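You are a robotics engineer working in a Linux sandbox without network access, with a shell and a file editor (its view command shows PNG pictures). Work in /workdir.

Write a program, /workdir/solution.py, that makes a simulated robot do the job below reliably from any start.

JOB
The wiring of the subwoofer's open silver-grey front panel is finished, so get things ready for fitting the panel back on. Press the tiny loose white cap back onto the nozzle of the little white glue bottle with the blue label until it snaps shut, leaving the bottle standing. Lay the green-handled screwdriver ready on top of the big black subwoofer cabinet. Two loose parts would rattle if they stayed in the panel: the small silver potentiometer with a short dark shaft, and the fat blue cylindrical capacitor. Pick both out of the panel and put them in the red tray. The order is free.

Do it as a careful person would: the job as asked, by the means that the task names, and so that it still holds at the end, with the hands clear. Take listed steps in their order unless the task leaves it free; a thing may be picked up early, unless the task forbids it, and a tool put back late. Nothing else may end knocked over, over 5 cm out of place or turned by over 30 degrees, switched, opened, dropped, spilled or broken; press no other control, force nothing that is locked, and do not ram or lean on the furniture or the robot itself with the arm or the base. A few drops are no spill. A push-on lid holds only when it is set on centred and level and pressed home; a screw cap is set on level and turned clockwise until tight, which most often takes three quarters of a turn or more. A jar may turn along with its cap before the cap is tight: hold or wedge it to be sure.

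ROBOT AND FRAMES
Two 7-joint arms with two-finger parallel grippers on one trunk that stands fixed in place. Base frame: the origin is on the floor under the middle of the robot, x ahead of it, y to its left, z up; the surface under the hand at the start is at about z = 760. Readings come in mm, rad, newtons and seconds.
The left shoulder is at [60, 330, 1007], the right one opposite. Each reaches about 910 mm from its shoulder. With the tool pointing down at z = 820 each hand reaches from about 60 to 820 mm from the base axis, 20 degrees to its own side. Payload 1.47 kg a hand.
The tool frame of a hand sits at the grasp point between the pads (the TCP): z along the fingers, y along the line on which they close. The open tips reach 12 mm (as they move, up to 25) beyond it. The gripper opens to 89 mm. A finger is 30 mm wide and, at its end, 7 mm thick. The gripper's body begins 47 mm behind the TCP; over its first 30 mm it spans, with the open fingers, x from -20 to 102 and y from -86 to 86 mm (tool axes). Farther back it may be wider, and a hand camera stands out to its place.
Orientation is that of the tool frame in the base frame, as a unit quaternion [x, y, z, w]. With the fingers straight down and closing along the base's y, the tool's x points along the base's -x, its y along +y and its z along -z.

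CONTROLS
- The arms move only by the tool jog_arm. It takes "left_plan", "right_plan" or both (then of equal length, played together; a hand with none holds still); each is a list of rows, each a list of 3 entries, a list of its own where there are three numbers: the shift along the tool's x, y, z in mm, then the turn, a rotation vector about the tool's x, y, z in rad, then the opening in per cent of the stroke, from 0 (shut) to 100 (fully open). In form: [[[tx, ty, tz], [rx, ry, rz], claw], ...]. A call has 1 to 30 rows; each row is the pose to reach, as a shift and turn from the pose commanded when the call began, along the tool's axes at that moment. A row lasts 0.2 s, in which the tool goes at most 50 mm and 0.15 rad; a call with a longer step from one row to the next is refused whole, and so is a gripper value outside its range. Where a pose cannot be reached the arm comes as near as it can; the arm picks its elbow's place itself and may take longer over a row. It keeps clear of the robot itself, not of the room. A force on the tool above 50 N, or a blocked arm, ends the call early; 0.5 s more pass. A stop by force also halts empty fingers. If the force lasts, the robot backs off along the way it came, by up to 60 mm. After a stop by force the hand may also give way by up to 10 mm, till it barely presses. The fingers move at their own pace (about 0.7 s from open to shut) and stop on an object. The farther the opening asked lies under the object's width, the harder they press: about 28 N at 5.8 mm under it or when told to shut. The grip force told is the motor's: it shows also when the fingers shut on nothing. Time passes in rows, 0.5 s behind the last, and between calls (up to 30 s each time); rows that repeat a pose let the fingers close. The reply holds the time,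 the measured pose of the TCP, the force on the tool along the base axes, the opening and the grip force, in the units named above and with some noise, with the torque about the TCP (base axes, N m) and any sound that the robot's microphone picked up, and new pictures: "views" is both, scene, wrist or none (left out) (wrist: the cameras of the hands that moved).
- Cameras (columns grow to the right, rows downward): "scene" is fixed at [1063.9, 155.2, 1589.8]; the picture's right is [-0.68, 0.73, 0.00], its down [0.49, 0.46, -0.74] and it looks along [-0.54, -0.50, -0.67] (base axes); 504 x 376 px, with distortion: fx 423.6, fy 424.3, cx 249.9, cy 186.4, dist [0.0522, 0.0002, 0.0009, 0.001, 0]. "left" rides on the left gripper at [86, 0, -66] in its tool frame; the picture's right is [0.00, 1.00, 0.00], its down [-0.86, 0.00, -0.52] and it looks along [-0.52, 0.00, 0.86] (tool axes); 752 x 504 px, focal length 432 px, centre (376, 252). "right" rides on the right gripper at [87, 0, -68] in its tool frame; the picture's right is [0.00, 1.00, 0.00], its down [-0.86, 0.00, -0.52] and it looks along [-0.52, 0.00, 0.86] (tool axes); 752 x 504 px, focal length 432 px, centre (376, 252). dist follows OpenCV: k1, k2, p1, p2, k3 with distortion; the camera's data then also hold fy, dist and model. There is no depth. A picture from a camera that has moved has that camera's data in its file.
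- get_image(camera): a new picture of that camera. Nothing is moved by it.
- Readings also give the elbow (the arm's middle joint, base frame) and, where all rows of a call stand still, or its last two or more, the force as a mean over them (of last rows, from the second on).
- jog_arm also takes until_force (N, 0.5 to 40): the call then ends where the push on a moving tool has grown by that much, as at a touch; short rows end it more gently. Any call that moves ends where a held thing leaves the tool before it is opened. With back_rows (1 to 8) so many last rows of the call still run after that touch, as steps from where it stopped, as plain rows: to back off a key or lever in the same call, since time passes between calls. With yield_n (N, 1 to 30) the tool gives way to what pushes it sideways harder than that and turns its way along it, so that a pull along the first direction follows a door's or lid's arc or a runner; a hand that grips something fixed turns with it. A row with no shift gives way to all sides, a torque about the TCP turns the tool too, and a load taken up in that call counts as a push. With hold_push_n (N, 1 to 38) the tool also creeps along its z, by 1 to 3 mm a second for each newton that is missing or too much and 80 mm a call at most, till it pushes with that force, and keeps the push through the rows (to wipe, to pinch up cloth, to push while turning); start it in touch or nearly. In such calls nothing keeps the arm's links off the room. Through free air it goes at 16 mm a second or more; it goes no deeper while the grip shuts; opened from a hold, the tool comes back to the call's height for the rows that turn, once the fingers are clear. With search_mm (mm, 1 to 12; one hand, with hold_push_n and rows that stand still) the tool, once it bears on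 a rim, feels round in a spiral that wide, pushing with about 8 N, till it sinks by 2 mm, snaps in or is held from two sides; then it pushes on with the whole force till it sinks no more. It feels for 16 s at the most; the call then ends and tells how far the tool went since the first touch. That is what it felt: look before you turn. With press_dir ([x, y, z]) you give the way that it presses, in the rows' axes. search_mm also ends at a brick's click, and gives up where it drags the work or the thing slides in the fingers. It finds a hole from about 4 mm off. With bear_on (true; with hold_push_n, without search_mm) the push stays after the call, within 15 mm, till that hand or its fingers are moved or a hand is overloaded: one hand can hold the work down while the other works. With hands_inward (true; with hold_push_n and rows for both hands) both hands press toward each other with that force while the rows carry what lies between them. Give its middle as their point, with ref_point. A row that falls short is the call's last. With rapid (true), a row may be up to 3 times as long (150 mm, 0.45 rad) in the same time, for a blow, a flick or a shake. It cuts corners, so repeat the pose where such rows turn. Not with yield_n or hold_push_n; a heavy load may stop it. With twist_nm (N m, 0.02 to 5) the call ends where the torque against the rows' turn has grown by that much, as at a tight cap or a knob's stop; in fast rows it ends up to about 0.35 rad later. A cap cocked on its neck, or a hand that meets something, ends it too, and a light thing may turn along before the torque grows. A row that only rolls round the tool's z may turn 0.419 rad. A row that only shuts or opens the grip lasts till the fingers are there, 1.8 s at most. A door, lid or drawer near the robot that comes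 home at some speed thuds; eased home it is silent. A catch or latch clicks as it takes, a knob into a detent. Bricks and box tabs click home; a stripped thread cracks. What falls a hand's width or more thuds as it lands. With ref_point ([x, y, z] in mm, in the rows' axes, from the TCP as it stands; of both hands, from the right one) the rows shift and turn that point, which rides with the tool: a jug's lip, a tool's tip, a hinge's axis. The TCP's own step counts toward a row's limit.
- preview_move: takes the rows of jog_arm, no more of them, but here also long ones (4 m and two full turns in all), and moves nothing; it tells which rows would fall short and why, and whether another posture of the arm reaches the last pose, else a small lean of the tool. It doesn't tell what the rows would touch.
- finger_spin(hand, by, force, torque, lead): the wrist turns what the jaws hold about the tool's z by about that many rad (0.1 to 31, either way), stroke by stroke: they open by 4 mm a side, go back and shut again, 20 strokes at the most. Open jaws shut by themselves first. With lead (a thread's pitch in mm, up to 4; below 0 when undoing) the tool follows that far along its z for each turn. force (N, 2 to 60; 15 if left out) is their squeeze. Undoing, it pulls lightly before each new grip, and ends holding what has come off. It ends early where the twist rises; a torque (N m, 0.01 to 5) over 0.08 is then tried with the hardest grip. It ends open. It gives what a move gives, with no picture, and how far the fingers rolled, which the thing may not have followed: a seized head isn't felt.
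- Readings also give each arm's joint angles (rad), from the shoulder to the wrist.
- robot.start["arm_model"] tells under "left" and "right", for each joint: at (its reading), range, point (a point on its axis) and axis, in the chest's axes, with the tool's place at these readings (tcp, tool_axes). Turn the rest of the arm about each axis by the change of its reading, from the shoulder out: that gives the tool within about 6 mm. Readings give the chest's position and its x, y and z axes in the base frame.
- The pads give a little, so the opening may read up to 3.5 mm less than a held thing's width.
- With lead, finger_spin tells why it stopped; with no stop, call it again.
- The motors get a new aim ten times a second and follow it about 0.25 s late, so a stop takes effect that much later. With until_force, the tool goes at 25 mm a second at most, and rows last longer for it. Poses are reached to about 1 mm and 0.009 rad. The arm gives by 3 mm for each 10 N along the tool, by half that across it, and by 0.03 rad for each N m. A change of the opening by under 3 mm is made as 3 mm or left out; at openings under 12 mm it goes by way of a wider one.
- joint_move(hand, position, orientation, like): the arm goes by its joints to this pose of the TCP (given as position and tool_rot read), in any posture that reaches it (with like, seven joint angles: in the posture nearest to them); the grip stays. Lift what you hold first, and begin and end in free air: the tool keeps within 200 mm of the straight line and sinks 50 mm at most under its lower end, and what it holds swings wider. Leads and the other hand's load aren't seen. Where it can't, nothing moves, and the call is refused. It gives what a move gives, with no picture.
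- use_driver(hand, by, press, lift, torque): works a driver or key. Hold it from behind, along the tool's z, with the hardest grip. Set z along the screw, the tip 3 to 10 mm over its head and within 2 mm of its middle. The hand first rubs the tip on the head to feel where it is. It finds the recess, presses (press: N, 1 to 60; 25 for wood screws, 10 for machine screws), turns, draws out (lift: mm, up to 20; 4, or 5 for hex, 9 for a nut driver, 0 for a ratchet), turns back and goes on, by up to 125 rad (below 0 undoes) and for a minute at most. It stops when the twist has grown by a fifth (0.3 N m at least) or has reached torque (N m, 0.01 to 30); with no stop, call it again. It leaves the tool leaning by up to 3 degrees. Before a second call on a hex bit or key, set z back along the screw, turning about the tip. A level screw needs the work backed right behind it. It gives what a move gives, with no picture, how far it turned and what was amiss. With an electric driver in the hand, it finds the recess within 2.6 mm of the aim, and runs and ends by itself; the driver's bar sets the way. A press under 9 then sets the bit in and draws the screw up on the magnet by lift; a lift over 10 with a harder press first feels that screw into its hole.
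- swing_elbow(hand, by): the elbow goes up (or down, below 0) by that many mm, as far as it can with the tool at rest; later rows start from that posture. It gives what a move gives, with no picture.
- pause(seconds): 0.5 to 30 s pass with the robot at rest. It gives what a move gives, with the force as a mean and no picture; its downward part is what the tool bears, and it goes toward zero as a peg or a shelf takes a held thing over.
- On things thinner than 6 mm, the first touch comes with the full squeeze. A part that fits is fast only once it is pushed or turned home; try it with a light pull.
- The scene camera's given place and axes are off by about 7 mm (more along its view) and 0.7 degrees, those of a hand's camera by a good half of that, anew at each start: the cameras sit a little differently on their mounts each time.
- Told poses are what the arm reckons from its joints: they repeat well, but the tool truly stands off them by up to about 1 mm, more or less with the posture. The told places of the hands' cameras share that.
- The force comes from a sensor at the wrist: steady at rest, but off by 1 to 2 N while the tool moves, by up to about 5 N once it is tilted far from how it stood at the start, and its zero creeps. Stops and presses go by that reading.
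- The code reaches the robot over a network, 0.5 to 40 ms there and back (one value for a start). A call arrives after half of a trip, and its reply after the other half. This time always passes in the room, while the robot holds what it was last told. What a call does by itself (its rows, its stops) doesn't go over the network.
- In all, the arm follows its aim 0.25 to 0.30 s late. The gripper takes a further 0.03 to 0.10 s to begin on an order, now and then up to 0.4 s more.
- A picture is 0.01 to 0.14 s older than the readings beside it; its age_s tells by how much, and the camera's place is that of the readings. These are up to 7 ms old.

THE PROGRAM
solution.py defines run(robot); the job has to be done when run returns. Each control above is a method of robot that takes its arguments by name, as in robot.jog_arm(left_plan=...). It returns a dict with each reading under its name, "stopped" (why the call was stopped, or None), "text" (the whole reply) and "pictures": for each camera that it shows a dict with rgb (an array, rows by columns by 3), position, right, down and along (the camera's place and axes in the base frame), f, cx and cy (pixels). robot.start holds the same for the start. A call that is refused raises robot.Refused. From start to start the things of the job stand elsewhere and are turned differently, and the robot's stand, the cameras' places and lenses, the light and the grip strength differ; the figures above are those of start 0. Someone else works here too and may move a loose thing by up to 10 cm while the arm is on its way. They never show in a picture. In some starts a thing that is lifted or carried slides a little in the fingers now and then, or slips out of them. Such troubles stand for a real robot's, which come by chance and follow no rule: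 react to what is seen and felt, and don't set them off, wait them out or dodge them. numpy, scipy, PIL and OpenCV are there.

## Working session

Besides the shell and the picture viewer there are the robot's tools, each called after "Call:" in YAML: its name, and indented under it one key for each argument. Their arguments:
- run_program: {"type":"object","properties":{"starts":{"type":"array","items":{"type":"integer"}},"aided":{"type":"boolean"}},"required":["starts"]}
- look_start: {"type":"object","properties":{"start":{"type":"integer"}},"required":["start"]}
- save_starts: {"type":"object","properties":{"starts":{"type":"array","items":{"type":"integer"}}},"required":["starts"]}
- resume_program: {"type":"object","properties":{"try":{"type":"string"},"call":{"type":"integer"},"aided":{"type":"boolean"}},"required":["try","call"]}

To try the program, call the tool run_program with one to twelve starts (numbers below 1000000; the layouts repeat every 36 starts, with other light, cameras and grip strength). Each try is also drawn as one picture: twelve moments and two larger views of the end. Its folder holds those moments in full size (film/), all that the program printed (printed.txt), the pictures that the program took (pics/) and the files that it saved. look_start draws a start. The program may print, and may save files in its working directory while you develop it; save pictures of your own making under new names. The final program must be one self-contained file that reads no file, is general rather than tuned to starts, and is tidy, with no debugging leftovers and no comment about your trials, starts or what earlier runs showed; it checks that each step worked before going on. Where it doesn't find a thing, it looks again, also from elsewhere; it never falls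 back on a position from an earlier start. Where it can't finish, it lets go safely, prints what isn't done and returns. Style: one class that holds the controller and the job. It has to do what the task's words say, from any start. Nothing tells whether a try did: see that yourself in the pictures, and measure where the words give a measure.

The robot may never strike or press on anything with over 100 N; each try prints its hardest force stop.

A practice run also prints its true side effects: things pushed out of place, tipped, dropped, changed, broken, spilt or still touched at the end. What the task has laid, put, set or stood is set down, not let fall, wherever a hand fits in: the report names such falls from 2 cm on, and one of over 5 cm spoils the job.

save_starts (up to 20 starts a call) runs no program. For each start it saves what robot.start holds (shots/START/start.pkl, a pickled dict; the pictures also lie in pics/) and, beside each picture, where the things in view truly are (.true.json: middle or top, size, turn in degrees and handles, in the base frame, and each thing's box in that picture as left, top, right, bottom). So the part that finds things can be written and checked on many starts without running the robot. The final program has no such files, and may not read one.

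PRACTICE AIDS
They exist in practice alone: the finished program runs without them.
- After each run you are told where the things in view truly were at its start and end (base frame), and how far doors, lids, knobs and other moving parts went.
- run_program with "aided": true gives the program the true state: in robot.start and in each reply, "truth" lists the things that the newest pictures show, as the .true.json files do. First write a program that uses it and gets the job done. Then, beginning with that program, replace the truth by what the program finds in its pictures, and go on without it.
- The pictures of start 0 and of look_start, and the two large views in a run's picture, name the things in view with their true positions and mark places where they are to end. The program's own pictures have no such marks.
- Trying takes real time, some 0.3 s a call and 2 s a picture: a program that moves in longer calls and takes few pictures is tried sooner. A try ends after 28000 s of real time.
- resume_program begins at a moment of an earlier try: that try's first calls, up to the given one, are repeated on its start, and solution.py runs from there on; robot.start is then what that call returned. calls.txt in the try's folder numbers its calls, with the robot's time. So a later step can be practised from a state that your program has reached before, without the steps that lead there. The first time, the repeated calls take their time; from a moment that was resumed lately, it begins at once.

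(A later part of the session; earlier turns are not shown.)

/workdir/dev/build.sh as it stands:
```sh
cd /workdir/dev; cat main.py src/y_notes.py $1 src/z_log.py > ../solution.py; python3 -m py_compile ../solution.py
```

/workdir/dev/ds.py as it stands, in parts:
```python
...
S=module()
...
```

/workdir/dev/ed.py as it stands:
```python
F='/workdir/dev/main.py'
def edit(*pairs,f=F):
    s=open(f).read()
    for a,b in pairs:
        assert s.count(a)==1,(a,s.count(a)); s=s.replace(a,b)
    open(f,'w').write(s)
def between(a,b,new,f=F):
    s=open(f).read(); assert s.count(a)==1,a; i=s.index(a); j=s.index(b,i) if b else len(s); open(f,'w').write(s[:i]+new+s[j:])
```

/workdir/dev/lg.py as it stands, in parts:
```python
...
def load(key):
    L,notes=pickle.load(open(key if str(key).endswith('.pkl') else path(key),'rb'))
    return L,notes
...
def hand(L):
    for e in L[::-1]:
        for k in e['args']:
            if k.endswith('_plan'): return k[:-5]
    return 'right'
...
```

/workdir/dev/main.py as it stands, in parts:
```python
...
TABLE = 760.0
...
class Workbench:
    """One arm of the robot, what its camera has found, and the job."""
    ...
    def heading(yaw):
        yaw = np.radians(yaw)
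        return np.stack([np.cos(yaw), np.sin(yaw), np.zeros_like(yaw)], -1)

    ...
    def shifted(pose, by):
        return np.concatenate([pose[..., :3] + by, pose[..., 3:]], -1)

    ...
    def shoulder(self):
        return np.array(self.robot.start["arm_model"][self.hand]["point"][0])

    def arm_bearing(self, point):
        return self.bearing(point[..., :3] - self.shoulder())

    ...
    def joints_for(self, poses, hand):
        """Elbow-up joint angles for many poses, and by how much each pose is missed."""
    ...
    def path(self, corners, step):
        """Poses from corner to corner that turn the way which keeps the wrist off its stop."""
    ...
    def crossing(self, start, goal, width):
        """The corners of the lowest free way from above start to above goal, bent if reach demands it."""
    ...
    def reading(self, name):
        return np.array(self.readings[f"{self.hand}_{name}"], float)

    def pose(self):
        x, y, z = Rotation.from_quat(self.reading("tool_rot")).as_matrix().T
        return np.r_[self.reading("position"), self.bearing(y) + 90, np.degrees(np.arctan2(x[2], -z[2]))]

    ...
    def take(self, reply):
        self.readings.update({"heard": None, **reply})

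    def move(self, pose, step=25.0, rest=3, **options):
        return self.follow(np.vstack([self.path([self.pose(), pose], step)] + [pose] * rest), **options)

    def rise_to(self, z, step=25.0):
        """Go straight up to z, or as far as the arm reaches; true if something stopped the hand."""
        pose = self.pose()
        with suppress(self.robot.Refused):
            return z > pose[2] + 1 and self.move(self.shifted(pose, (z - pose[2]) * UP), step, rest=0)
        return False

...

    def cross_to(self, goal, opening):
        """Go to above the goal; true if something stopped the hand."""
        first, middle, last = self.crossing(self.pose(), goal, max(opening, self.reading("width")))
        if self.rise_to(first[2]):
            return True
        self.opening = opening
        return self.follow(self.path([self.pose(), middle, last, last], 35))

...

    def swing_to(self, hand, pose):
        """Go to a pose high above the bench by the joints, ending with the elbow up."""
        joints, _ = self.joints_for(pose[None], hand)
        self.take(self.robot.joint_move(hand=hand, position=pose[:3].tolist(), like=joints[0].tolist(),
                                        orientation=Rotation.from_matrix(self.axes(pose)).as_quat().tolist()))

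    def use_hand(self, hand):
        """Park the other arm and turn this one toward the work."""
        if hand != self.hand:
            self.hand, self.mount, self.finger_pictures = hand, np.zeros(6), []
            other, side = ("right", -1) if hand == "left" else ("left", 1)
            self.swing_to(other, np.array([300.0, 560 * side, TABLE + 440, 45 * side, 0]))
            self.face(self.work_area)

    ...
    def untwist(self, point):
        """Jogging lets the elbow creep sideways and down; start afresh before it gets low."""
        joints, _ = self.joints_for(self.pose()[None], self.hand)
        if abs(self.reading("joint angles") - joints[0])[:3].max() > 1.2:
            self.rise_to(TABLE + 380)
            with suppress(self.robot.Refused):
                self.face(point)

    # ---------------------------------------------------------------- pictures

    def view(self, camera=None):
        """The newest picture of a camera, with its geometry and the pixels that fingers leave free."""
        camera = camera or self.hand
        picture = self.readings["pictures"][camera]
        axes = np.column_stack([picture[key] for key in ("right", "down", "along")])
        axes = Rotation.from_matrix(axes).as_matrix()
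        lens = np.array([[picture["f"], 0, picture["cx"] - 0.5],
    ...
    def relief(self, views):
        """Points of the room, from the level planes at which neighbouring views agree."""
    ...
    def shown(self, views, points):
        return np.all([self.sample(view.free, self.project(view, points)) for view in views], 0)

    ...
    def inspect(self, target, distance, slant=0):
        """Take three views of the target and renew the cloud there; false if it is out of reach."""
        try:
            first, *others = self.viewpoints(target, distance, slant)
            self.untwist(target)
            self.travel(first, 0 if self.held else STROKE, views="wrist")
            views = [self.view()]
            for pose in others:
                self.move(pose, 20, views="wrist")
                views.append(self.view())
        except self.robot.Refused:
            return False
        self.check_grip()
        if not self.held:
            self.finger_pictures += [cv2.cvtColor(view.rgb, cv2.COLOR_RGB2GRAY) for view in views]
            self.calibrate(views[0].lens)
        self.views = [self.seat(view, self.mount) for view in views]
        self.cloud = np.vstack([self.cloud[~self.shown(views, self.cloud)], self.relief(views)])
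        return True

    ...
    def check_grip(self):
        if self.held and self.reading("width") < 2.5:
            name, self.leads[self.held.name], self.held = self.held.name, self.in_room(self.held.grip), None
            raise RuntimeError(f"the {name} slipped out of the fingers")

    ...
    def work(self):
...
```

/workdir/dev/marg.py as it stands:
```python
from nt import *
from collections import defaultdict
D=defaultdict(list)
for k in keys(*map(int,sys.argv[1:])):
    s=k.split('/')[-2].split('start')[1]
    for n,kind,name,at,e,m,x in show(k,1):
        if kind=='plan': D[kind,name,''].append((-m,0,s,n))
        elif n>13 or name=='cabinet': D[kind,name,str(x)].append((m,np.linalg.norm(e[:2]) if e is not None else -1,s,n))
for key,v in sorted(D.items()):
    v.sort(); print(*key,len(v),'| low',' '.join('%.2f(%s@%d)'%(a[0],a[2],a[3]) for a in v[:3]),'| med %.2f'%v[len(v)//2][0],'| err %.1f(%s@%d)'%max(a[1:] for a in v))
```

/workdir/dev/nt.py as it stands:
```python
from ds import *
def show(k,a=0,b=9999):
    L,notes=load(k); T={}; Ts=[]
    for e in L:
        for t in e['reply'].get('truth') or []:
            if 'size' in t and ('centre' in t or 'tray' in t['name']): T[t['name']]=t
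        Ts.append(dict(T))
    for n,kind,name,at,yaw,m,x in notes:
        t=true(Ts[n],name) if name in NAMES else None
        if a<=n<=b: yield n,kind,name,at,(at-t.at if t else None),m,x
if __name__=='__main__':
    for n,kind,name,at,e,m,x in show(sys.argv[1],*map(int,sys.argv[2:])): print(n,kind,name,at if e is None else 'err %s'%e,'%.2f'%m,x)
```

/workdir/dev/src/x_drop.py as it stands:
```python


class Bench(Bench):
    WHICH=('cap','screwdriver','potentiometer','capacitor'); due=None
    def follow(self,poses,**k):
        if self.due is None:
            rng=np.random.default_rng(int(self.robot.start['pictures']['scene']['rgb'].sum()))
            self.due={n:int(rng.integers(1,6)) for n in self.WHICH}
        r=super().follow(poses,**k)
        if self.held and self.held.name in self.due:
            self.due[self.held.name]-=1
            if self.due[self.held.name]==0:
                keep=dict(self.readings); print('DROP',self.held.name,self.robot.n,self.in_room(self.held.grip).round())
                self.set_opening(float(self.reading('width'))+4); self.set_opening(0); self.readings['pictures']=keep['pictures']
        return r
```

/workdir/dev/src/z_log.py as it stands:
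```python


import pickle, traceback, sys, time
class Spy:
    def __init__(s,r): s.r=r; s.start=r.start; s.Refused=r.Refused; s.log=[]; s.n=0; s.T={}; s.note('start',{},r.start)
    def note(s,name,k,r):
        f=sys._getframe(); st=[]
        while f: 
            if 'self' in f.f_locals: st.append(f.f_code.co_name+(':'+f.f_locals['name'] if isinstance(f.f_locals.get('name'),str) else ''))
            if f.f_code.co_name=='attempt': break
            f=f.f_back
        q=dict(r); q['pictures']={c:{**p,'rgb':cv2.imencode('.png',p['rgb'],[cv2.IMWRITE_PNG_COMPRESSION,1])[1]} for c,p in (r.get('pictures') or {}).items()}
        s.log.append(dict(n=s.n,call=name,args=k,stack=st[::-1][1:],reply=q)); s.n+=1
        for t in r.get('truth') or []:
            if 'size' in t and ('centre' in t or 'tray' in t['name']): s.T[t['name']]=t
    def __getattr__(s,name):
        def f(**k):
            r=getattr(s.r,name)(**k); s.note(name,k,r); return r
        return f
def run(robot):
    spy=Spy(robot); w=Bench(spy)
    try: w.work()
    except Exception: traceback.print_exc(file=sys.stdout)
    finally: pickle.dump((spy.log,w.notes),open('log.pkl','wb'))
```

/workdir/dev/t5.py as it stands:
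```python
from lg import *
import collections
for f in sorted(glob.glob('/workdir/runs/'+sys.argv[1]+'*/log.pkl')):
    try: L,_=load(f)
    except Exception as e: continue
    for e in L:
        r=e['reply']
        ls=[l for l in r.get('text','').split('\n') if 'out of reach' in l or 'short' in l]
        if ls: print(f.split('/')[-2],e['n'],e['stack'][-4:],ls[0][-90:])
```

Call:
run_program:
  starts: [172823,129617,5,180024]
  aided: true

```text
start 172823: the program ran to its end; ended at 283 s after 118 calls; force stops 0; side effects: none; picture: runs/023_start172823/film.png
truly, at the start (base frame, mm): instant glue bottle middle [643.0, -504.0, 811.0], turned 123.0 degrees; green screwdriver middle [600.0, -495.0, 774.0], turned -90.0 degrees; subwoofer cabinet middle [923.0, -276.0, 880.0], turned -78.0 degrees; loose potentiometer middle [656.0, -276.0, 783.0], turned -90.0 degrees; red scrap tray top [620.0, 20.0, 763.0], turned -90.0 degrees; blue capacitor middle [644.0, -357.0, 784.0], turned 0.0 degrees
truly, at the end (base frame, mm): instant glue bottle middle [643.0, -504.0, 811.0], turned 123.0 degrees; green screwdriver middle [939.0, -280.0, 1004.0], turned 2.0 degrees; subwoofer cabinet middle [923.0, -276.0, 880.0], turned -78.0 degrees; loose potentiometer middle [620.0, 39.0, 776.0], turned -95.0 degrees; red scrap tray top [621.0, 16.0, 763.0], turned -90.0 degrees; blue capacitor middle [620.0, -5.0, 775.0], turned -2.0 degrees; red solder spool middle [642.0, -78.0, 800.0], turned 110.0 degrees; red scrap tray middle [621.0, 16.0, 772.0], turned -90.0 degrees; satellite speaker middle [840.0, 3.0, 836.0], turned 107.0 degrees; speaker mains cord middle [697.0, -129.0, 716.0]; white speaker wire middle [873.0, -45.0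, 776.0]; ribbon cable wire middle [757.0, -268.0, 831.0]; ribbon cable wire middle [759.0, -269.0, 831.0]; ribbon cable wire middle [760.0, -272.0, 832.0]; ribbon cable wire middle [762.0, -274.0, 833.0]; black key fob middle [731.0, 190.0, 764.0], turned -125.0 degrees
truly, parts that move: speaker switch turns from -11 (shut) to 11 (open) degrees: -11 at the start, -11 to -11 on the way, -11 at the end

start 129617: the program ran to its end; ended at 1187 s after 452 calls; force stops 0; side effects: none; picture: runs/023_start129617/film.png
truly, at the start (base frame, mm): instant glue bottle middle [838.0, 39.0, 811.0], turned 78.0 degrees; green screwdriver middle [810.0, -31.0, 774.0], turned -45.0 degrees; subwoofer cabinet middle [883.0, 351.0, 880.0], turned -32.0 degrees; loose potentiometer middle [694.0, 163.0, 783.0], turned -45.0 degrees; red scrap tray top [459.0, 347.0, 763.0], turned -45.0 degrees; blue capacitor middle [743.0, 98.0, 784.0], turned 45.0 degrees
truly, at the end (base frame, mm): instant glue bottle middle [837.0, 39.0, 811.0], turned 78.0 degrees; green screwdriver middle [903.0, 397.0, 1004.0], turned 9.0 degrees; subwoofer cabinet middle [883.0, 351.0, 880.0], turned -32.0 degrees; loose potentiometer middle [442.0, 366.0, 776.0], turned -144.0 degrees; red scrap tray top [460.0, 347.0, 763.0], turned -45.0 degrees; blue capacitor middle [478.0, 327.0, 775.0], turned 44.0 degrees; glue cap middle [837.0, 39.0, 858.0], turned -5.0 degrees; lilac signal wire middle [773.0, 114.0, 796.0]; lilac signal wire middle [777.0, 117.0, 796.0]; lilac signal wire middle [781.0, 119.0, 797.0]; lilac wire end middle [734.0, 110.0, 773.0], turned -121.0 degrees; silver front panel middle [727.0, 138.0, 785.0], turned -59.0 degrees; lilac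 wire middle [764.0, 151.0, 792.0]; ribbon cable wire middle [762.0, 238.0, 831.0]; ribbon cable wire middle [768.0, 238.0, 833.0]; ribbon cable wire middle [766.0, 239.0, 832.0]
truly, parts that move: speaker switch turns from -11 (shut) to 11 (open) degrees: -11 at the start, -11 to -11 on the way, -11 at the end; red iron switch turns from -11 (shut) to 11 (open) degrees: -11 at the start, -11 to -11 on the way, -11 at the end; second right small parts cabinet drawer slides from 0 (shut) to 125 (open) mm: 0 at the start, 0 to 0 on the way, 0 at the end; third right small parts cabinet drawer slides from 0 (shut) to 125 (open) mm: 0 at the start, 0 to 0 on the way, 0 at the end; top right small parts cabinet drawer slides from 0 (shut) to 125 (open) mm: 0 at the start, 0 to 0 on the way, 0 at the end
cap on the glue bottle: the arm does not reach that far
cap on the glue bottle: the arm does not reach that far
cap on the glue bottle: the arm does not reach that far
cap on the glue bottle: the arm does not reach that far
potentiometer in the tray: the potentiometer was not found
potentiometer in the tray: the potentiometer was not found
Not done: potentiometer in the tray

start 5: the program ran to its end; ended at 301 s after 119 calls; force stops 0; side effects: none; picture: runs/023_start5/film.png
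truly, at the start (base frame, mm): instant glue bottle middle [427.0, -474.0, 811.0], turned 54.0 degrees; green screwdriver middle [350.0, -495.0, 774.0], turned -90.0 degrees; subwoofer cabinet middle [673.0, -276.0, 880.0], turned -78.0 degrees; loose potentiometer middle [406.0, -276.0, 783.0], turned -90.0 degrees; red scrap tray top [370.0, 20.0, 763.0], turned -90.0 degrees; blue capacitor middle [394.0, -357.0, 784.0], turned 0.0 degrees; red solder spool middle [392.0, -78.0, 800.0], turned 110.0 degrees; lilac signal wire middle [427.0, -366.0, 796.0]; ribbon cable wire middle [511.0, -275.0, 833.0]; ribbon cable wire middle [507.0, -269.0, 831.0]; lilac signal wire middle [432.0, -367.0, 796.0]; ribbon cable wire middle [510.0, -273.0, 832.0]; ribbon cable wire middle [509.0, -271.0, 831.0]; lilac signal wire middle [436.0, -368.0, 797.0]
truly, at the end (base frame, mm): instant glue bottle middle [427.0, -473.0, 811.0], turned 54.0 degrees; green screwdriver middle [719.0, -270.0, 1004.0], turned 12.0 degrees; subwoofer cabinet middle [673.0, -276.0, 880.0], turned -78.0 degrees; loose potentiometer middle [372.0, 46.0, 776.0], turned -102.0 degrees; red scrap tray top [370.0, 20.0, 763.0], turned -90.0 degrees; blue capacitor middle [372.0, -3.0, 775.0], turned 1.0 degrees; red solder spool middle [392.0, -78.0, 800.0], turned 110.0 degrees; red scrap tray middle [370.0, 20.0, 772.0], turned -90.0 degrees; satellite speaker middle [590.0, 3.0, 836.0], turned 107.0 degrees; speaker mains cord middle [447.0, -129.0, 716.0]; black key fob middle [481.0, 190.0, 764.0], turned -125.0 degrees; white speaker wire middle [623.0, -45.0, 776.0]; ribbon cable wire middle [507.0, -269.0, 831.0]; ribbon cable wire middle [509.0, -271.0, 831.0]; ribbon cable wire middle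 [510.0, -273.0, 832.0]; ribbon cable wire middle [511.0, -275.0, 833.0]
truly, parts that move: speaker switch turns from -11 (shut) to 11 (open) degrees: -11 at the start, -11 to -11 on the way, -11 at the end

start 180024: the program ran to its end; ended at 837 s after 335 calls; force stops 0; side effects: none; picture: runs/023_start180024/film.png
truly, at the start (base frame, mm): instant glue bottle middle [729.0, 112.0, 811.0], turned -166.0 degrees; green screwdriver middle [704.0, 74.0, 774.0], turned -45.0 degrees; subwoofer cabinet middle [777.0, 457.0, 880.0], turned -33.0 degrees; loose potentiometer middle [588.0, 269.0, 783.0], turned -45.0 degrees; red scrap tray top [354.0, 453.0, 763.0], turned -45.0 degrees; blue capacitor middle [637.0, 203.0, 784.0], turned 45.0 degrees
truly, at the end (base frame, mm): instant glue bottle middle [729.0, 112.0, 811.0], turned -166.0 degrees; green screwdriver middle [793.0, 499.0, 1004.0], turned 59.0 degrees; subwoofer cabinet middle [777.0, 457.0, 880.0], turned -33.0 degrees; loose potentiometer middle [588.0, 269.0, 783.0], turned -45.0 degrees; red scrap tray top [354.0, 453.0, 763.0], turned -45.0 degrees; blue capacitor middle [371.0, 437.0, 775.0], turned 48.0 degrees; red test probe middle [689.0, 8.0, 766.0], turned 135.0 degrees; black test probe middle [702.0, 16.0, 766.0], turned 131.0 degrees; red test lead middle [808.0, 8.0, 755.0]; black test lead middle [808.0, 0.0, 753.0]; pink pencil middle [868.0, 8.0, 764.0], turned -139.0 degrees; black pincers middle [904.0, -27.0, 764.0], turned 21.0 degrees; red prying stick middle [907.0, -65.0, 769.0], turned -120.0 degrees; long-nose pliers middle [929.0, -86.0, 772.0], turned 69.0 degrees; black pincers handle middle [920.0, -22.0, 764.0], turned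 to 0.0 degrees (shut -4.0, open 22.0); cross-head screwdriver middle [866.0, 39.0, 776.0], turned -103.0 degrees
truly, parts that move: multimeter dial turns from -50 (shut) to 50 (open) degrees: -0 at the start, -0 to -0 on the way, -0 at the end; black pincers handle turns from -4 (shut) to 22 (open) degrees: 0 at the start, 0 to 0 on the way, 0 at the end; speaker switch turns from -11 (shut) to 11 (open) degrees: -11 at the start, -11 to -11 on the way, -11 at the end
potentiometer in the tray: the potentiometer was not found
potentiometer in the tray: the potentiometer was not found
Not done: potentiometer in the tray
```

```bash
cd /workdir/dev; python ana.py 23 | cut -c1-330; python marg.py 23 | cut -c1-200 | grep -v plan; python - <<'E'
from lg import *
L,_=load('23:129617')
for e in L[10:34]:
    r=e['reply']; print(e['n'],e['stack'][-4:-1],r['left_position'],np.round(r['left_joint angles'],1),[l[-80:] for l in r['text'].split('\n') if 'short' in l or 'stopped' in l])
E
python nt.py 23:129617 10 34; python t5.py 023 | cut -c1-200 | tail -n +9
```

```text
023_start5 r ++++ touch 1 F12@34 snap@34(12N); pot slid@79 [ 0.   0.4 -0.1 10. ]; pot slid@81 [  0.1  -0.5  -0.4 -10. ]; C slid@104 [ -0.2  -0.8  -0.1 -21. ]; C slid@106 [ 0.1  0.4 -0.3 31. ]; C slid@110 [  0.3   0.    0.5 -10. ]
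023_start129617 l ++++ touch 1 F8@302 sd slid@80 [-4.   0.6  5.6  5. ]; sd slid@81 [-4.8 -0.9  7.2  6. ]; pot slid@105 [-0.  -0.7  2.2 24. ]; pot slid@107 [ -3.1   1.8  16.  -27. ]; snap@302(8N)
023_start172823 r ++++ touch 1 F15@36 snap@36(15N); C moved@80 [-1.  6.  0.]; panel moved@80 [0. 3. 0.]; pot slid@83 [ 0.4 -0.5 -0.1 10. ]; pot slid@85 [ -0.6  -0.2  -0.9 -10. ]; tray moved@88 [ 0. -4.  0.]; C slid@107 [ -0.1  -0.4   0.  -30. ]; C slid@109 [ 0.4  1.3 -0.  31. ]
023_start180024 l +++- touch 1 F14@37 snap@37(14N); C slid@207 [ 0.1 -0.   1.1 17. ]; C slid@209 [ -0.2   0.4   1.3 -26. ]
find bottle capped 4 | low 0.04(180024@47) 0.07(5@42) 0.07(129617@312) | med 0.07 | err 1.1(5@42)
find bottle open 8 | low 0.04(129617@45) 0.04(129617@33) 0.04(129617@57) | med 0.05 | err 1.1(172823@14)
find cabinet upright 4 | low 0.10(180024@6) 0.11(5@6) 0.15(129617@6) | med 0.15 | err 5.1(180024@6)
find cap upright 9 | low 0.00(129617@19) 0.07(172823@18) 0.08(180024@18) | med 0.09 | err 1.2(172823@18)
find capacitor lying 8 | low 0.10(5@96) 0.11(172823@99) 0.13(180024@199) | med 0.18 | err 4.0(172823@118)
find potentiometer lying 18 | low -0.28(129617@250) -0.28(129617@245) -0.27(129617@130) | med -0.25 | err 347.3(129617@241)
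find potentiometer upright 109 | low -0.43(180024@299) -0.38(129617@134) -0.38(180024@308) | med -0.05 | err 733.1(129617@446)
find screwdriver lying 8 | low 0.15(129617@72) 0.16(172823@50) 0.17(5@46) | med 0.21 | err 5.5(5@62)
find tray upright 5 | low 0.09(129617@93) 0.15(180024@72) 0.16(5@109) | med 0.16 | err 4.1(180024@72)
still bottle True 4 | low 0.04(129617@294) 0.08(180024@27) 0.09(172823@27) | med 0.09 | err 1.2(172823@27)
still cap True 4 | low -0.02(129617@287) 0.06(5@20) 0.13(172823@20) | med 0.13 | err 0.9(172823@20)
still capacitor True 4 | low 0.13(129617@258) 0.17(180024@201) 0.17(172823@101) | med 0.17 | err 1.0(129617@258)
still potentiometer True 3 | low -0.00(129617@99) 0.04(172823@77) 0.05(5@73) | med 0.04 | err 1.6(172823@77)
still screwdriver True 4 | low 0.10(172823@52) 0.11(129617@75) 0.15(5@48) | med 0.15 | err 1.8(5@48)
still tray False 1 | low -0.06(5@105) | med -0.06 | err 2.9(5@105)
still tray True 12 | low -0.01(5@80) 0.02(129617@106) 0.03(172823@108) | med 0.14 | err 6.5(180024@218)
10 ['inspect', 'inspect', 'move'] [652.8, 110.0, 1167.6] [ 0.3  0.1  0.1  1.5 -0.1  1.   0.1] []
11 ['inspect', 'travel', 'cross_to'] [775.1, 29.3, 910.0] [ 0.9  0.9 -0.6  1.4 -1.1  0.3  1.8] []
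12 ['inspect', 'travel', 'move'] [776.3, 30.2, 904.6] [ 0.9  0.9 -0.6  1.4 -1.1  0.3  1.8] []
13 ['inspect', 'inspect', 'move'] [756.2, 43.5, 904.1] [ 1.   0.8 -0.7  1.5 -1.2  0.2  1.9] []
14 ['inspect', 'inspect', 'move'] [761.5, 10.4, 903.8] [ 0.9  0.9 -0.6  1.4 -1.1  0.3  1.8] []
15 ['cross_to', 'rise_to', 'move'] [761.1, 9.3, 911.4] [ 0.9  0.8 -0.6  1.4 -1.1  0.3  1.8] []
16 ['inspect', 'travel', 'cross_to'] [733.2, 27.5, 911.3] [ 1.   1.  -0.5  1.1 -0.7  1.1  1.8] []
17 ['inspect', 'travel', 'move'] [733.2, 27.0, 881.5] [ 1.   1.1 -0.5  1.1 -0.7  1.   1.8] []
18 ['inspect', 'inspect', 'move'] [696.6, 27.7, 881.5] [ 1.   1.  -0.5  1.3 -0.8  1.   1.9] []
19 ['inspect', 'inspect', 'move'] [732.7, -9.2, 882.1] [ 0.9  1.2 -0.5  0.8 -0.7  1.2  1.8] []
20 ['cross_to', 'rise_to', 'move'] [731.6, -8.9, 911.0] [ 0.9  1.2 -0.5  0.8 -0.7  1.2  1.7] []
21 ['inspect', 'travel', 'cross_to'] [716.5, 34.1, 910.4] [ 0.5  1.2 -0.9  0.8 -1.4 -1.1  1.7] []
22 ['inspect', 'travel', 'move'] [716.4, 34.2, 901.6] [ 0.5  1.2 -0.9  0.9 -1.4 -1.1  1.6] []
23 ['inspect', 'inspect', 'move'] [723.3, 68.8, 901.4] [ 0.4  1.2 -0.9  0.9 -1.4 -1.2  1.6] []
24 ['inspect', 'inspect', 'move'] [680.2, 42.9, 901.0] [ 0.7  1.1 -0.9  1.3 -1.3 -1.2  1.4] []
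25 ['cross_to', 'rise_to', 'move'] [680.4, 42.6, 911.4] [ 0.7  1.  -0.9  1.3 -1.3 -1.2  1.4] []
26 ['pick:cap', 'travel', 'cross_to'] [707.5, 15.6, 910.0] [ 0.5  1.2 -0.9  0.7 -1.5 -1.2  1.9] ['the arm can: row 2 (row 2: the arm is stretched; short by 25.0 mm and 0.052 rad)']
27 ['pick:cap', 'travel', 'cross_to'] [708.7, 15.7, 910.9] [ 0.4  1.3 -1.   0.5 -1.5 -1.2  1.9] ['the arm can: row 1 (row 1: the arm is stretched; short by 21.0 mm and 0.035 rad)']
28 ['untwist', 'rise_to', 'move'] [706.9, 15.3, 924.2] [ 0.4  1.3 -1.   0.5 -1.5 -1.2  2. ] ['as the arm can: row 1 (row 1: the arm is stretched; short by 9.0 mm and 0.0 rad)']
29 ['inspect', 'untwist', 'face'] [452.6, 182.7, 1159.7] [ 0.4 -0.4  0.   2.   0.   1.2 -0. ] []
30 ['inspect', 'travel', 'cross_to'] [770.1, 29.2, 911.1] [ 0.5  0.8 -0.   1.4 -1.5  0.6  1.9] []
31 ['inspect', 'travel', 'move'] [768.5, 27.4, 903.9] [ 0.5  0.8 -0.   1.4 -1.6  0.6  2. ] []
32 ['inspect', 'inspect', 'move'] [749.1, 42.0, 904.2] [ 0.5  0.7 -0.   1.6 -1.6  0.5  2. ] []
33 ['inspect', 'inspect', 'move'] [754.7, 8.1, 904.6] [ 0.5  0.8 -0.   1.4 -1.6  0.6  2. ] []
10 find cap [814.5 103.8 787.8] -0.17 upright
10 find screwdriver err [ 1.9 -3.7 -1. ] 0.10 lying
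10 find capacitor err [ 0.6 -1.4  4.6] 0.16 lying
10 find potentiometer err [ 0.9 -1.4  0.5] 0.08 upright
14 find bottle err [-0.5  0.1  0. ] 0.05 open
19 find cap err [-0.2 -0.2  0.3] 0.00 upright
24 find cap err [-0.8 -0.4  0.3] 0.11 upright
24 plan plan_grasp [760.1 -37.  789.7 300.   40. ] 5.79 
33 find bottle err [-1.  -0.2  0. ] 0.04 open
023_start129617 65 ['pick:cap', 'travel', 'cross_to', 'follow']  as far as the arm can: row 1 (row 1: the arm is stretched; short by 15.0 mm and 0.07 rad)
023_start129617 67 ['untwist', 'rise_to', 'move', 'follow'] d as far as the arm can: row 1 (row 1: the arm is stretched; short by 21.0 mm and 0.0 rad)
```

```bash
cd /workdir/dev; cat > t10.py <<'E'
from mk import *
L,_=load('23:129617'); w=S.Workbench(Record(start=dec(L[0]['reply']))); w.hand='left'
goal=np.array([760.1,-37,789.7+45,300,40])
for n in (25,26):
    w.take(L[n]['reply']); st=w.pose(); print(st,w.arm_bearing(st)); t0=time.time(); c=w.crossing(st,goal,25); print(np.array(c),time.time()-t0)
    for inward in (0,100,200):
        first,last=c[0],c[2]; middle=np.median(w.path([first,last],15),0); k=first,w.shifted(middle,-inward*w.heading(w.arm_bearing(middle))),last
        j,m=w.joints_for(np.vstack([k[0],w.path(k,35)]),'left'); print(inward,m.round(),j[:,3])
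E
python t10.py
```

```text
[680.4  42.6 911.4 -58.1  51.1] -24.85590803977553
[[680.4  42.6 911.4 -58.1  51.1]
 [725.2  -2.2 911.2 -59.2  44.8]
 [760.1 -37.  911.  300.   40. ]] 0.06494784355163574
0 [0. 0. 0. 0. 0.] [1.8 1.7 1.5 1.4 1.2]
100 [0. 0. 0. 0. 0. 0. 0. 0.] [1.8 1.9 1.9 1.8 1.7 1.6 1.4 1.2]
200 [0. 0. 0. 0. 0. 0. 0. 0. 0. 0. 0. 0. 0. 0.] [1.8 1.9 2.  2.1 2.2 2.3 2.2 2.1 2.  1.8 1.7 1.6 1.4 1.2]
[707.5  15.6 910.  -58.6  47.1] -25.899347893854365
[[707.5  15.6 911.  -58.6  47.1]
 [739.1 -16.  911.  -59.4  42.9]
 [760.1 -37.  911.  300.   40. ]] 0.05960249900817871
0 [0. 0. 0. 0.] [1.6 1.5 1.4 1.2]
100 [0. 0. 0. 0. 0. 0. 0.] [1.6 1.8 1.9 1.7 1.6 1.4 1.2]
200 [0. 0. 0. 0. 0. 0. 0. 0. 0. 0. 0. 0. 0.] [1.6 1.8 1.9 2.  2.1 2.2 2.1 2.  1.9 1.7 1.6 1.4 1.2]
```

```bash
cd /workdir/dev; python - <<'E'
from ed import *
between('    def use_hand(','    # ---------------------------------------------------------------- pictures','''    def facing(self, point):
        """An easy pose high above the bench, turned toward a point."""
        yaw = self.arm_bearing(point)
        return np.r_[(self.shoulder() + 420 * self.heading(yaw))[:2], TABLE + 400, yaw, 20]

    def use_hand(self, hand):
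        """Park the other arm and turn this one toward the work."""
        if hand != self.hand:
            self.hand, self.mount, self.finger_pictures = hand, np.zeros(6), []
            other, side = ("right", -1) if hand == "left" else ("left", 1)
            self.swing_to(other, np.array([300.0, 560 * side, TABLE + 440, 45 * side, 0]))
            self.swing_to(hand, self.facing(self.work_area))

    def untwist(self, point):
        """Jogging lets the elbow creep sideways and the wrist flip over; if so, start afresh."""
        pose, joints = self.pose(), self.reading("joint angles")
        (easy,), _ = self.joints_for(pose[None], self.hand)
        if joints[5] < 0 or abs(joints - easy)[:3].max() > 1.2:
            with suppress(self.robot.Refused):
                self.cross_to(np.r_[self.facing(pose)[:3], pose[3:]], self.opening)
            with suppress(self.robot.Refused):
                self.swing_to(self.hand, self.facing(point))

''')
between('    def cross_to(','    def swing_to(','''    def check_way(self, stopped):
        self.check_grip()
        if stopped:
            raise RuntimeError("the hand met something on its way")

    def cross_to(self, goal, opening):
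        """Go to above the goal at a height that clears everything."""
        first, middle, last = self.crossing(self.pose(), goal, max(opening, self.reading("width")))
        self.check_way(self.rise_to(first[2]))
        self.opening = opening
        self.check_way(self.follow(self.path([self.pose(), middle, last, last], 35)))

    def travel(self, goal, opening=None, **options):
        """Go up, across and down to the goal, planning anew if the arm falls short on its way."""
        opening = self.opening if opening is None else opening
        try:
            self.cross_to(goal, opening)
        except self.robot.Refused:
            self.untwist(goal)
            self.cross_to(goal, opening)
        self.check_way(self.move(goal, 20, **options))

''')
edit(('''"""Take three views of the target and renew the cloud there; false if it is out of reach."""''','''"""Take three views of the target and, from above, renew the cloud; false if it is out of reach."""'''),
('''        self.cloud = np.vstack([self.cloud[~self.shown(views, self.cloud)], self.relief(views)])''','''        if not slant:
            self.cloud = np.vstack([self.cloud[~self.shown(views, self.cloud)], self.relief(views)])'''))
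E
sh build.sh src/x_drop.py
```

```text
(no output)
```

Call:
run_program:
  starts: [187225,194426,201627,208828,216029,223230]
  aided: true

```text
start 187225: the program ran to its end; ended at 1072 s after 422 calls; force stops 0; side effects: pot on the floor; satellite was pushed out of place; big capacitor was dropped, not set down; pot was dropped, not set down; picture: runs/024_start187225/film.png
truly, at the start (base frame, mm): instant glue bottle middle [752.0, 147.0, 811.0], turned 134.0 degrees; green screwdriver middle [704.0, 75.0, 774.0], turned -45.0 degrees; subwoofer cabinet middle [777.0, 457.0, 880.0], turned -32.0 degrees; loose potentiometer middle [588.0, 269.0, 783.0], turned -45.0 degrees; red scrap tray top [353.0, 453.0, 763.0], turned -45.0 degrees; blue capacitor middle [637.0, 204.0, 784.0], turned 45.0 degrees
truly, at the end (base frame, mm): instant glue bottle middle [753.0, 147.0, 811.0], turned 134.0 degrees; green screwdriver middle [803.0, 494.0, 1004.0], turned 59.0 degrees; subwoofer cabinet middle [777.0, 457.0, 880.0], turned -32.0 degrees; red scrap tray top [350.0, 456.0, 763.0], turned -45.0 degrees; blue capacitor middle [353.0, 497.0, 774.0], turned -135.0 degrees; glue cap middle [753.0, 147.0, 858.0], turned 111.0 degrees; lilac signal wire middle [667.0, 220.0, 796.0]; lilac signal wire middle [671.0, 223.0, 796.0]; red test probe middle [689.0, 9.0, 766.0], turned 134.0 degrees; lilac signal wire middle [675.0, 225.0, 797.0]; black test probe middle [705.0, 12.0, 766.0], turned 128.0 degrees; lilac wire end middle [628.0, 216.0, 773.0], turned -121.0 degrees; silver front panel middle [620.0, 244.0, 785.0], turned -60.0 degrees; lilac wire middle [658.0, 257.0, 792.0]; spare player module middle [804.0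, 192.0, 769.0], turned -10.0 degrees; red test lead middle [808.0, 8.0, 755.0]
truly, parts that move: speaker switch turns from -11 (shut) to 11 (open) degrees: -11 at the start, -11 to -11 on the way, -11 at the end; red iron switch turns from -11 (shut) to 11 (open) degrees: -11 at the start, -11 to -11 on the way, -11 at the end; second right small parts cabinet drawer slides from 0 (shut) to 125 (open) mm: 0 at the start, 0 to 0 on the way, 0 at the end; third right small parts cabinet drawer slides from 0 (shut) to 125 (open) mm: 0 at the start, 0 to 0 on the way, 0 at the end; wire stripper handle turns from -62 (shut) to 4 (open) degrees: 0 at the start, 0 to 0 on the way, 0 at the end; multimeter dial turns from -50 (shut) to 50 (open) degrees: -0 at the start, -0 to -0 on the way, -0 at the end
DROP cap 25 [658.  64. 807.]
cap on the glue bottle: the cap slipped out of the fingers
DROP screwdriver 109 [ 777.  460. 1047.]
screwdriver on the cabinet: the screwdriver slipped out of the fingers
DROP potentiometer 135 [362. 434. 984.]
potentiometer in the tray: the potentiometer slipped out of the fingers
potentiometer in the tray: the potentiometer was not found
DROP capacitor 275 [365. 427. 944.]
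capacitor in the tray: the capacitor slipped out of the fingers
potentiometer in the tray: the potentiometer was not found
Not done: potentiometer in the tray

start 194426: the program ran to its end; ended at 328 s after 140 calls; force stops 0; side effects: pot was dropped, not set down; green screwdriver was let fall 4 cm into its place; picture: runs/024_start194426/film.png
truly, at the start (base frame, mm): instant glue bottle middle [548.0, -491.0, 811.0], turned 38.0 degrees; green screwdriver middle [500.0, -495.0, 774.0], turned -90.0 degrees; subwoofer cabinet middle [823.0, -276.0, 880.0], turned -78.0 degrees; loose potentiometer middle [556.0, -276.0, 783.0], turned -90.0 degrees; red scrap tray top [520.0, 20.0, 763.0], turned -90.0 degrees; blue capacitor middle [544.0, -357.0, 784.0], turned 0.0 degrees; red solder spool middle [542.0, -78.0, 800.0], turned 110.0 degrees; red scrap tray middle [520.0, 20.0, 772.0], turned -90.0 degrees
truly, at the end (base frame, mm): instant glue bottle middle [548.0, -491.0, 811.0], turned 38.0 degrees; green screwdriver middle [863.0, -274.0, 1004.0], turned 3.0 degrees; subwoofer cabinet middle [823.0, -276.0, 880.0], turned -78.0 degrees; loose potentiometer middle [523.0, 11.0, 776.0], turned -111.0 degrees; red scrap tray top [520.0, 20.0, 763.0], turned -90.0 degrees; blue capacitor middle [520.0, 47.0, 775.0], turned -92.0 degrees; red solder spool middle [542.0, -78.0, 800.0], turned 110.0 degrees; red scrap tray middle [520.0, 20.0, 772.0], turned -90.0 degrees; satellite speaker middle [740.0, 2.0, 836.0], turned 107.0 degrees; speaker mains cord middle [597.0, -129.0, 716.0]; white speaker wire middle [773.0, -45.0, 776.0]; black key fob middle [631.0, 190.0, 764.0], turned -125.0 degrees; ribbon cable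 wire middle [657.0, -269.0, 831.0]; ribbon cable wire middle [659.0, -271.0, 831.0]; ribbon cable wire middle [660.0, -273.0, 832.0]; ribbon cable wire middle [661.0, -275.0, 833.0]
truly, parts that move: speaker switch turns from -11 (shut) to 11 (open) degrees: -11 at the start, -11 to -11 on the way, -11 at the end
DROP cap 29 [ 548. -491.  883.]
cap on the glue bottle: the cap slipped out of the fingers
DROP screwdriver 69 [ 820. -267. 1046.]
screwdriver on the cabinet: the screwdriver slipped out of the fingers
DROP potentiometer 94 [524. -14. 938.]
potentiometer in the tray: the potentiometer slipped out of the fingers
DROP capacitor 111 [ 544. -357.  890.]
capacitor in the tray: the capacitor slipped out of the fingers

start 201627: the program ran to its end; ended at 770 s after 331 calls; force stops 0; side effects: satellite was pushed out of place; picture: runs/024_start201627/film.png
truly, at the start (base frame, mm): instant glue bottle middle [805.0, 79.0, 811.0], turned -173.0 degrees; green screwdriver middle [739.0, 39.0, 774.0], turned -45.0 degrees; subwoofer cabinet middle [812.0, 422.0, 880.0], turned -32.0 degrees; loose potentiometer middle [624.0, 234.0, 783.0], turned -45.0 degrees; red scrap tray top [389.0, 417.0, 763.0], turned -45.0 degrees; blue capacitor middle [672.0, 168.0, 784.0], turned 45.0 degrees
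truly, at the end (base frame, mm): instant glue bottle middle [806.0, 79.0, 811.0], turned -173.0 degrees; green screwdriver middle [839.0, 456.0, 1004.0], turned 27.0 degrees; subwoofer cabinet middle [812.0, 422.0, 880.0], turned -32.0 degrees; loose potentiometer middle [404.0, 400.0, 770.0], turned 155.0 degrees; red scrap tray top [389.0, 418.0, 763.0], turned -45.0 degrees; blue capacitor middle [373.0, 436.0, 775.0], turned -46.0 degrees; red solder spool middle [474.0, 364.0, 800.0], turned 155.0 degrees; red scrap tray middle [389.0, 418.0, 772.0], turned -45.0 degrees; satellite speaker middle [557.0, 561.0, 836.0], turned 152.0 degrees; speaker mains cord middle [549.0, 366.0, 716.0]; white speaker wire middle [613.0, 550.0, 776.0]; ribbon cable wire middle [691.0, 309.0, 831.0]; ribbon cable wire middle [693.0, 310.0, 831.0]; speaker switch middle [368.0, 278.0, 626.0], turned to -11.0 degrees (shut -11.0, open 11.0); silver front panel middle [656.0, 208.0, 785.0], turned -60.0 degrees; speaker plug middle [409.0, 228.0, 618.0], turned -45.0 degrees
truly, parts that move: speaker switch turns from -11 (shut) to 11 (open) degrees: -11 at the start, -11 to -11 on the way, -11 at the end
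DROP cap 25 [694.  29. 806.]
cap on the glue bottle: the cap slipped out of the fingers
DROP screwdriver 173 [707.  72. 813.]
screwdriver on the cabinet: the screwdriver slipped out of the fingers
DROP potentiometer 213 [625. 236. 890.]
potentiometer in the tray: the potentiometer slipped out of the fingers
potentiometer in the tray: the fingers met something beside the potentiometer
potentiometer in the tray: the fingers met something beside the potentiometer
DROP capacitor 300 [672. 169. 825.]
capacitor in the tray: the capacitor slipped out of the fingers

start 208828: the program ran to its end; ended at 378 s after 164 calls; force stops 0; side effects: none; picture: runs/024_start208828/film.png
truly, at the start (base frame, mm): instant glue bottle middle [823.0, 16.0, 811.0], turned 110.0 degrees; green screwdriver middle [810.0, -32.0, 774.0], turned -45.0 degrees; subwoofer cabinet middle [883.0, 351.0, 880.0], turned -33.0 degrees; loose potentiometer middle [694.0, 163.0, 783.0], turned -45.0 degrees; red scrap tray top [460.0, 346.0, 763.0], turned -45.0 degrees; blue capacitor middle [743.0, 97.0, 784.0], turned 45.0 degrees
truly, at the end (base frame, mm): instant glue bottle middle [823.0, 15.0, 811.0], turned 110.0 degrees; green screwdriver middle [907.0, 385.0, 1004.0], turned 8.0 degrees; subwoofer cabinet middle [883.0, 351.0, 880.0], turned -33.0 degrees; loose potentiometer middle [439.0, 366.0, 776.0], turned -108.0 degrees; red scrap tray top [460.0, 346.0, 763.0], turned -45.0 degrees; blue capacitor middle [478.0, 333.0, 775.0], turned -133.0 degrees; red solder spool middle [544.0, 293.0, 800.0], turned 155.0 degrees; red scrap tray middle [460.0, 346.0, 772.0], turned -45.0 degrees; speaker mains cord middle [619.0, 295.0, 716.0]; satellite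 speaker middle [628.0, 490.0, 836.0], turned 152.0 degrees; speaker switch middle [439.0, 207.0, 626.0], turned to -11.0 degrees (shut -11.0, open 11.0); ribbon cable wire middle [761.0, 239.0, 831.0]; ribbon cable wire middle [764.0, 239.0, 831.0]; ribbon cable wire middle [766.0, 238.0, 832.0]; ribbon cable wire middle [768.0, 238.0, 833.0]; speaker plug middle [479.0, 157.0, 618.0], turned -45.0 degrees
truly, parts that move: speaker switch turns from -11 (shut) to 11 (open) degrees: -11 at the start, -11 to -11 on the way, -11 at the end
DROP cap 25 [763. -46. 805.]
cap on the glue bottle: the cap slipped out of the fingers
DROP screwdriver 77 [ 864.  381. 1005.]
DROP potentiometer 99 [697. 162. 820.]
potentiometer in the tray: the potentiometer slipped out of the fingers
DROP capacitor 135 [743.  94. 827.]
capacitor in the tray: the capacitor slipped out of the fingers

start 216029: the program ran to its end; ended at 1246 s after 530 calls; force stops 0; side effects: screwdriver on the floor; big capacitor was dropped, not set down; screwdriver was dropped, not set down; green screwdriver was let fall 101 cm into its place; picture: runs/024_start216029/film.png
truly, at the start (base frame, mm): instant glue bottle middle [565.0, -497.0, 811.0], turned 133.0 degrees; green screwdriver middle [500.0, -495.0, 774.0], turned -90.0 degrees; subwoofer cabinet middle [823.0, -276.0, 880.0], turned -78.0 degrees; loose potentiometer middle [556.0, -276.0, 783.0], turned -90.0 degrees; red scrap tray top [520.0, 20.0, 763.0], turned -90.0 degrees; blue capacitor middle [544.0, -357.0, 784.0], turned 0.0 degrees
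truly, at the end (base frame, mm): instant glue bottle middle [565.0, -497.0, 811.0], turned 133.0 degrees; green screwdriver middle [-136.0, -512.0, 12.0], turned -139.0 degrees; subwoofer cabinet middle [823.0, -276.0, 880.0], turned -78.0 degrees; loose potentiometer middle [519.0, 37.0, 770.0], turned -170.0 degrees; red scrap tray top [520.0, 19.0, 763.0], turned -90.0 degrees; blue capacitor middle [537.0, -3.0, 774.0], turned 21.0 degrees; red solder spool middle [539.0, -80.0, 800.0], turned 110.0 degrees; red scrap tray middle [520.0, 19.0, 772.0], turned -90.0 degrees; satellite speaker middle [740.0, 3.0, 836.0], turned 107.0 degrees; white speaker wire middle [773.0, -45.0, 776.0]; speaker mains cord middle [597.0, -129.0, 716.0]; black key fob middle [631.0, 190.0, 764.0], turned -125.0 degrees; ribbon cable wire middle [657.0, -269.0, 831.0]; ribbon cable wire middle [659.0, -271.0, 831.0]; ribbon cable wire middle [660.0, -273.0, 832.0]; ribbon cable wire middle [661.0, -275.0, 833.0]
truly, parts that move: wire stripper handle turns from -62 (shut) to 4 (open) degrees: 0 at the start, 0 to 0 on the way, 0 at the end; multimeter dial turns from -50 (shut) to 50 (open) degrees: -0 at the start, -0 to -0 on the way, -0 at the end; black pincers handle turns from -4 (shut) to 22 (open) degrees: 0 at the start, 0 to 0 on the way, 0 at the end; long-nose pliers handle turns from 0 (shut) to 22 (open) degrees: 0 at the start, 0 to 0 on the way, 0 at the end; speaker switch turns from -11 (shut) to 11 (open) degrees: -11 at the start, -11 to -11 on the way, -11 at the end
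DROP cap 25 [ 459. -469.  807.]
cap on the glue bottle: the cap slipped out of the fingers
DROP screwdriver 137 [ 494. -450. 1047.]
screwdriver on the cabinet: the screwdriver slipped out of the fingers
screwdriver on the cabinet: the screwdriver was not found
DROP potentiometer 307 [520.  -2. 875.]
potentiometer in the tray: the potentiometer slipped out of the fingers
potentiometer in the tray: the fingers met something beside the potentiometer
potentiometer in the tray: the fingers met something beside the potentiometer
potentiometer in the tray: the fingers met something beside the potentiometer
DROP capacitor 355 [529. -13. 939.]
capacitor in the tray: the capacitor slipped out of the fingers
screwdriver on the cabinet: the screwdriver was not found
potentiometer in the tray: the fingers met something beside the potentiometer
Not done: screwdriver on the cabinet

start 223230: the program ran to its end; ended at 349 s after 148 calls; force stops 0; side effects: big capacitor was dropped, not set down; picture: runs/024_start223230/film.png
truly, at the start (base frame, mm): instant glue bottle middle [770.0, 69.0, 811.0], turned 109.0 degrees; green screwdriver middle [739.0, 39.0, 774.0], turned -45.0 degrees; subwoofer cabinet middle [812.0, 422.0, 880.0], turned -32.0 degrees; loose potentiometer middle [624.0, 234.0, 783.0], turned -45.0 degrees; red scrap tray top [389.0, 417.0, 763.0], turned -45.0 degrees; blue capacitor middle [672.0, 168.0, 784.0], turned 45.0 degrees
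truly, at the end (base frame, mm): instant glue bottle middle [770.0, 69.0, 811.0], turned 109.0 degrees; green screwdriver middle [835.0, 460.0, 1004.0], turned 47.0 degrees; subwoofer cabinet middle [812.0, 422.0, 880.0], turned -32.0 degrees; loose potentiometer middle [352.0, 443.0, 770.0], turned 83.0 degrees; red scrap tray top [389.0, 418.0, 763.0], turned -45.0 degrees; blue capacitor middle [395.0, 408.0, 775.0], turned -134.0 degrees; red solder spool middle [474.0, 364.0, 800.0], turned 155.0 degrees; red scrap tray middle [389.0, 418.0, 772.0], turned -45.0 degrees; speaker mains cord middle [549.0, 366.0, 716.0]; satellite speaker middle [557.0, 561.0, 836.0], turned 152.0 degrees; ribbon cable wire middle [690.0, 309.0, 831.0]; ribbon cable wire middle [693.0, 310.0, 831.0]; ribbon cable wire middle [695.0, 309.0, 832.0]; ribbon cable wire middle [698.0, 309.0, 833.0]; silver front panel middle [656.0, 208.0, 785.0], turned -60.0 degrees; white speaker wire middle [613.0, 550.0, 776.0]
truly, parts that move: speaker switch turns from -11 (shut) to 11 (open) degrees: -11 at the start, -11 to -11 on the way, -11 at the end
DROP cap 27 [743.  81. 889.]
cap on the glue bottle: the cap slipped out of the fingers
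DROP screwdriver 77 [ 806.  429. 1006.]
DROP potentiometer 102 [625. 236. 889.]
potentiometer in the tray: the potentiometer slipped out of the fingers
DROP capacitor 143 [406. 402. 893.]
capacitor in the tray: the capacitor slipped out of the fingers
```

```bash
cd /workdir/dev; cat > sat.py <<'E'
from lg import *
for k in sys.argv[1:]:
    L,_=load(k); h=hand(L); seen=[]; lastn={}
    for e in L:
        for t in e['reply'].get('truth') or []:
            if 'satellite' in t['name'] and 'centre' in t:
                c=np.array(t['centre']); i=[j for j,s in enumerate(seen) if np.linalg.norm(s-c)<3]
                if not i: seen.append(c); print(k,e['n'],c,t['yaw'],t['tilt'],t['size'],lastn if e['n']>10 else '')
                else: lastn[i[0]]=e['n']
E
python sat.py 24:187225 24:201627
```

```text
24:187225 3 [684. 641. 836.] 145.0 0 [107.0, 107.0, 152.0] 
24:187225 5 [521. 596. 836.] 152.0 0 [107.0, 107.0, 152.0] 
24:187225 117 [472. 806. 836.] 162.0 0 [107.0, 107.0, 152.0] {0: 114, 1: 117}
24:187225 117 [565. 745. 836.] 155.0 0 [107.0, 107.0, 152.0] {0: 114, 1: 117}
24:187225 157 [450. 814. 836.] 161.0 0 [107.0, 107.0, 152.0] {0: 155, 1: 156, 2: 156, 3: 156}
24:187225 158 [458. 775. 836.] 161.0 0 [107.0, 107.0, 152.0] {0: 155, 1: 157, 2: 156, 3: 157}
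24:187225 159 [448. 761. 836.] 162.0 0 [107.0, 107.0, 152.0] {0: 155, 1: 159, 2: 156, 3: 158}
24:201627 2 [557. 561. 836.] 152.0 0 [107.0, 107.0, 152.0] 
24:201627 3 [719. 606. 836.] 145.0 0 [107.0, 107.0, 152.0] 
24:201627 196 [600. 709. 836.] 155.0 0 [107.0, 107.0, 152.0] {0: 196, 1: 195}
24:201627 198 [508. 771. 836.] 162.0 0 [107.0, 107.0, 152.0] {0: 198, 1: 195, 2: 197}
24:201627 272 [512. 774. 836.] 162.0 0 [107.0, 107.0, 152.0] {0: 271, 1: 269, 2: 271, 3: 271}
24:201627 274 [486. 766. 836.] 161.0 0 [107.0, 107.0, 152.0] {0: 273, 1: 273, 2: 273, 3: 271, 4: 273}
24:201627 274 [594. 712. 836.] 159.0 0 [107.0, 107.0, 152.0] {0: 273, 1: 273, 2: 273, 3: 271, 4: 273}
24:201627 275 [508. 739. 836.] 161.0 0 [107.0, 107.0, 152.0] {0: 274, 1: 274, 2: 273, 3: 271, 4: 273}
24:201627 275 [610. 704. 836.] 163.0 0 [107.0, 107.0, 152.0] {0: 274, 1: 274, 2: 273, 3: 271, 4: 273}
24:201627 276 [500. 720. 836.] 163.0 0 [107.0, 107.0, 152.0] {0: 276, 1: 275, 2: 273, 3: 271, 4: 273}
```

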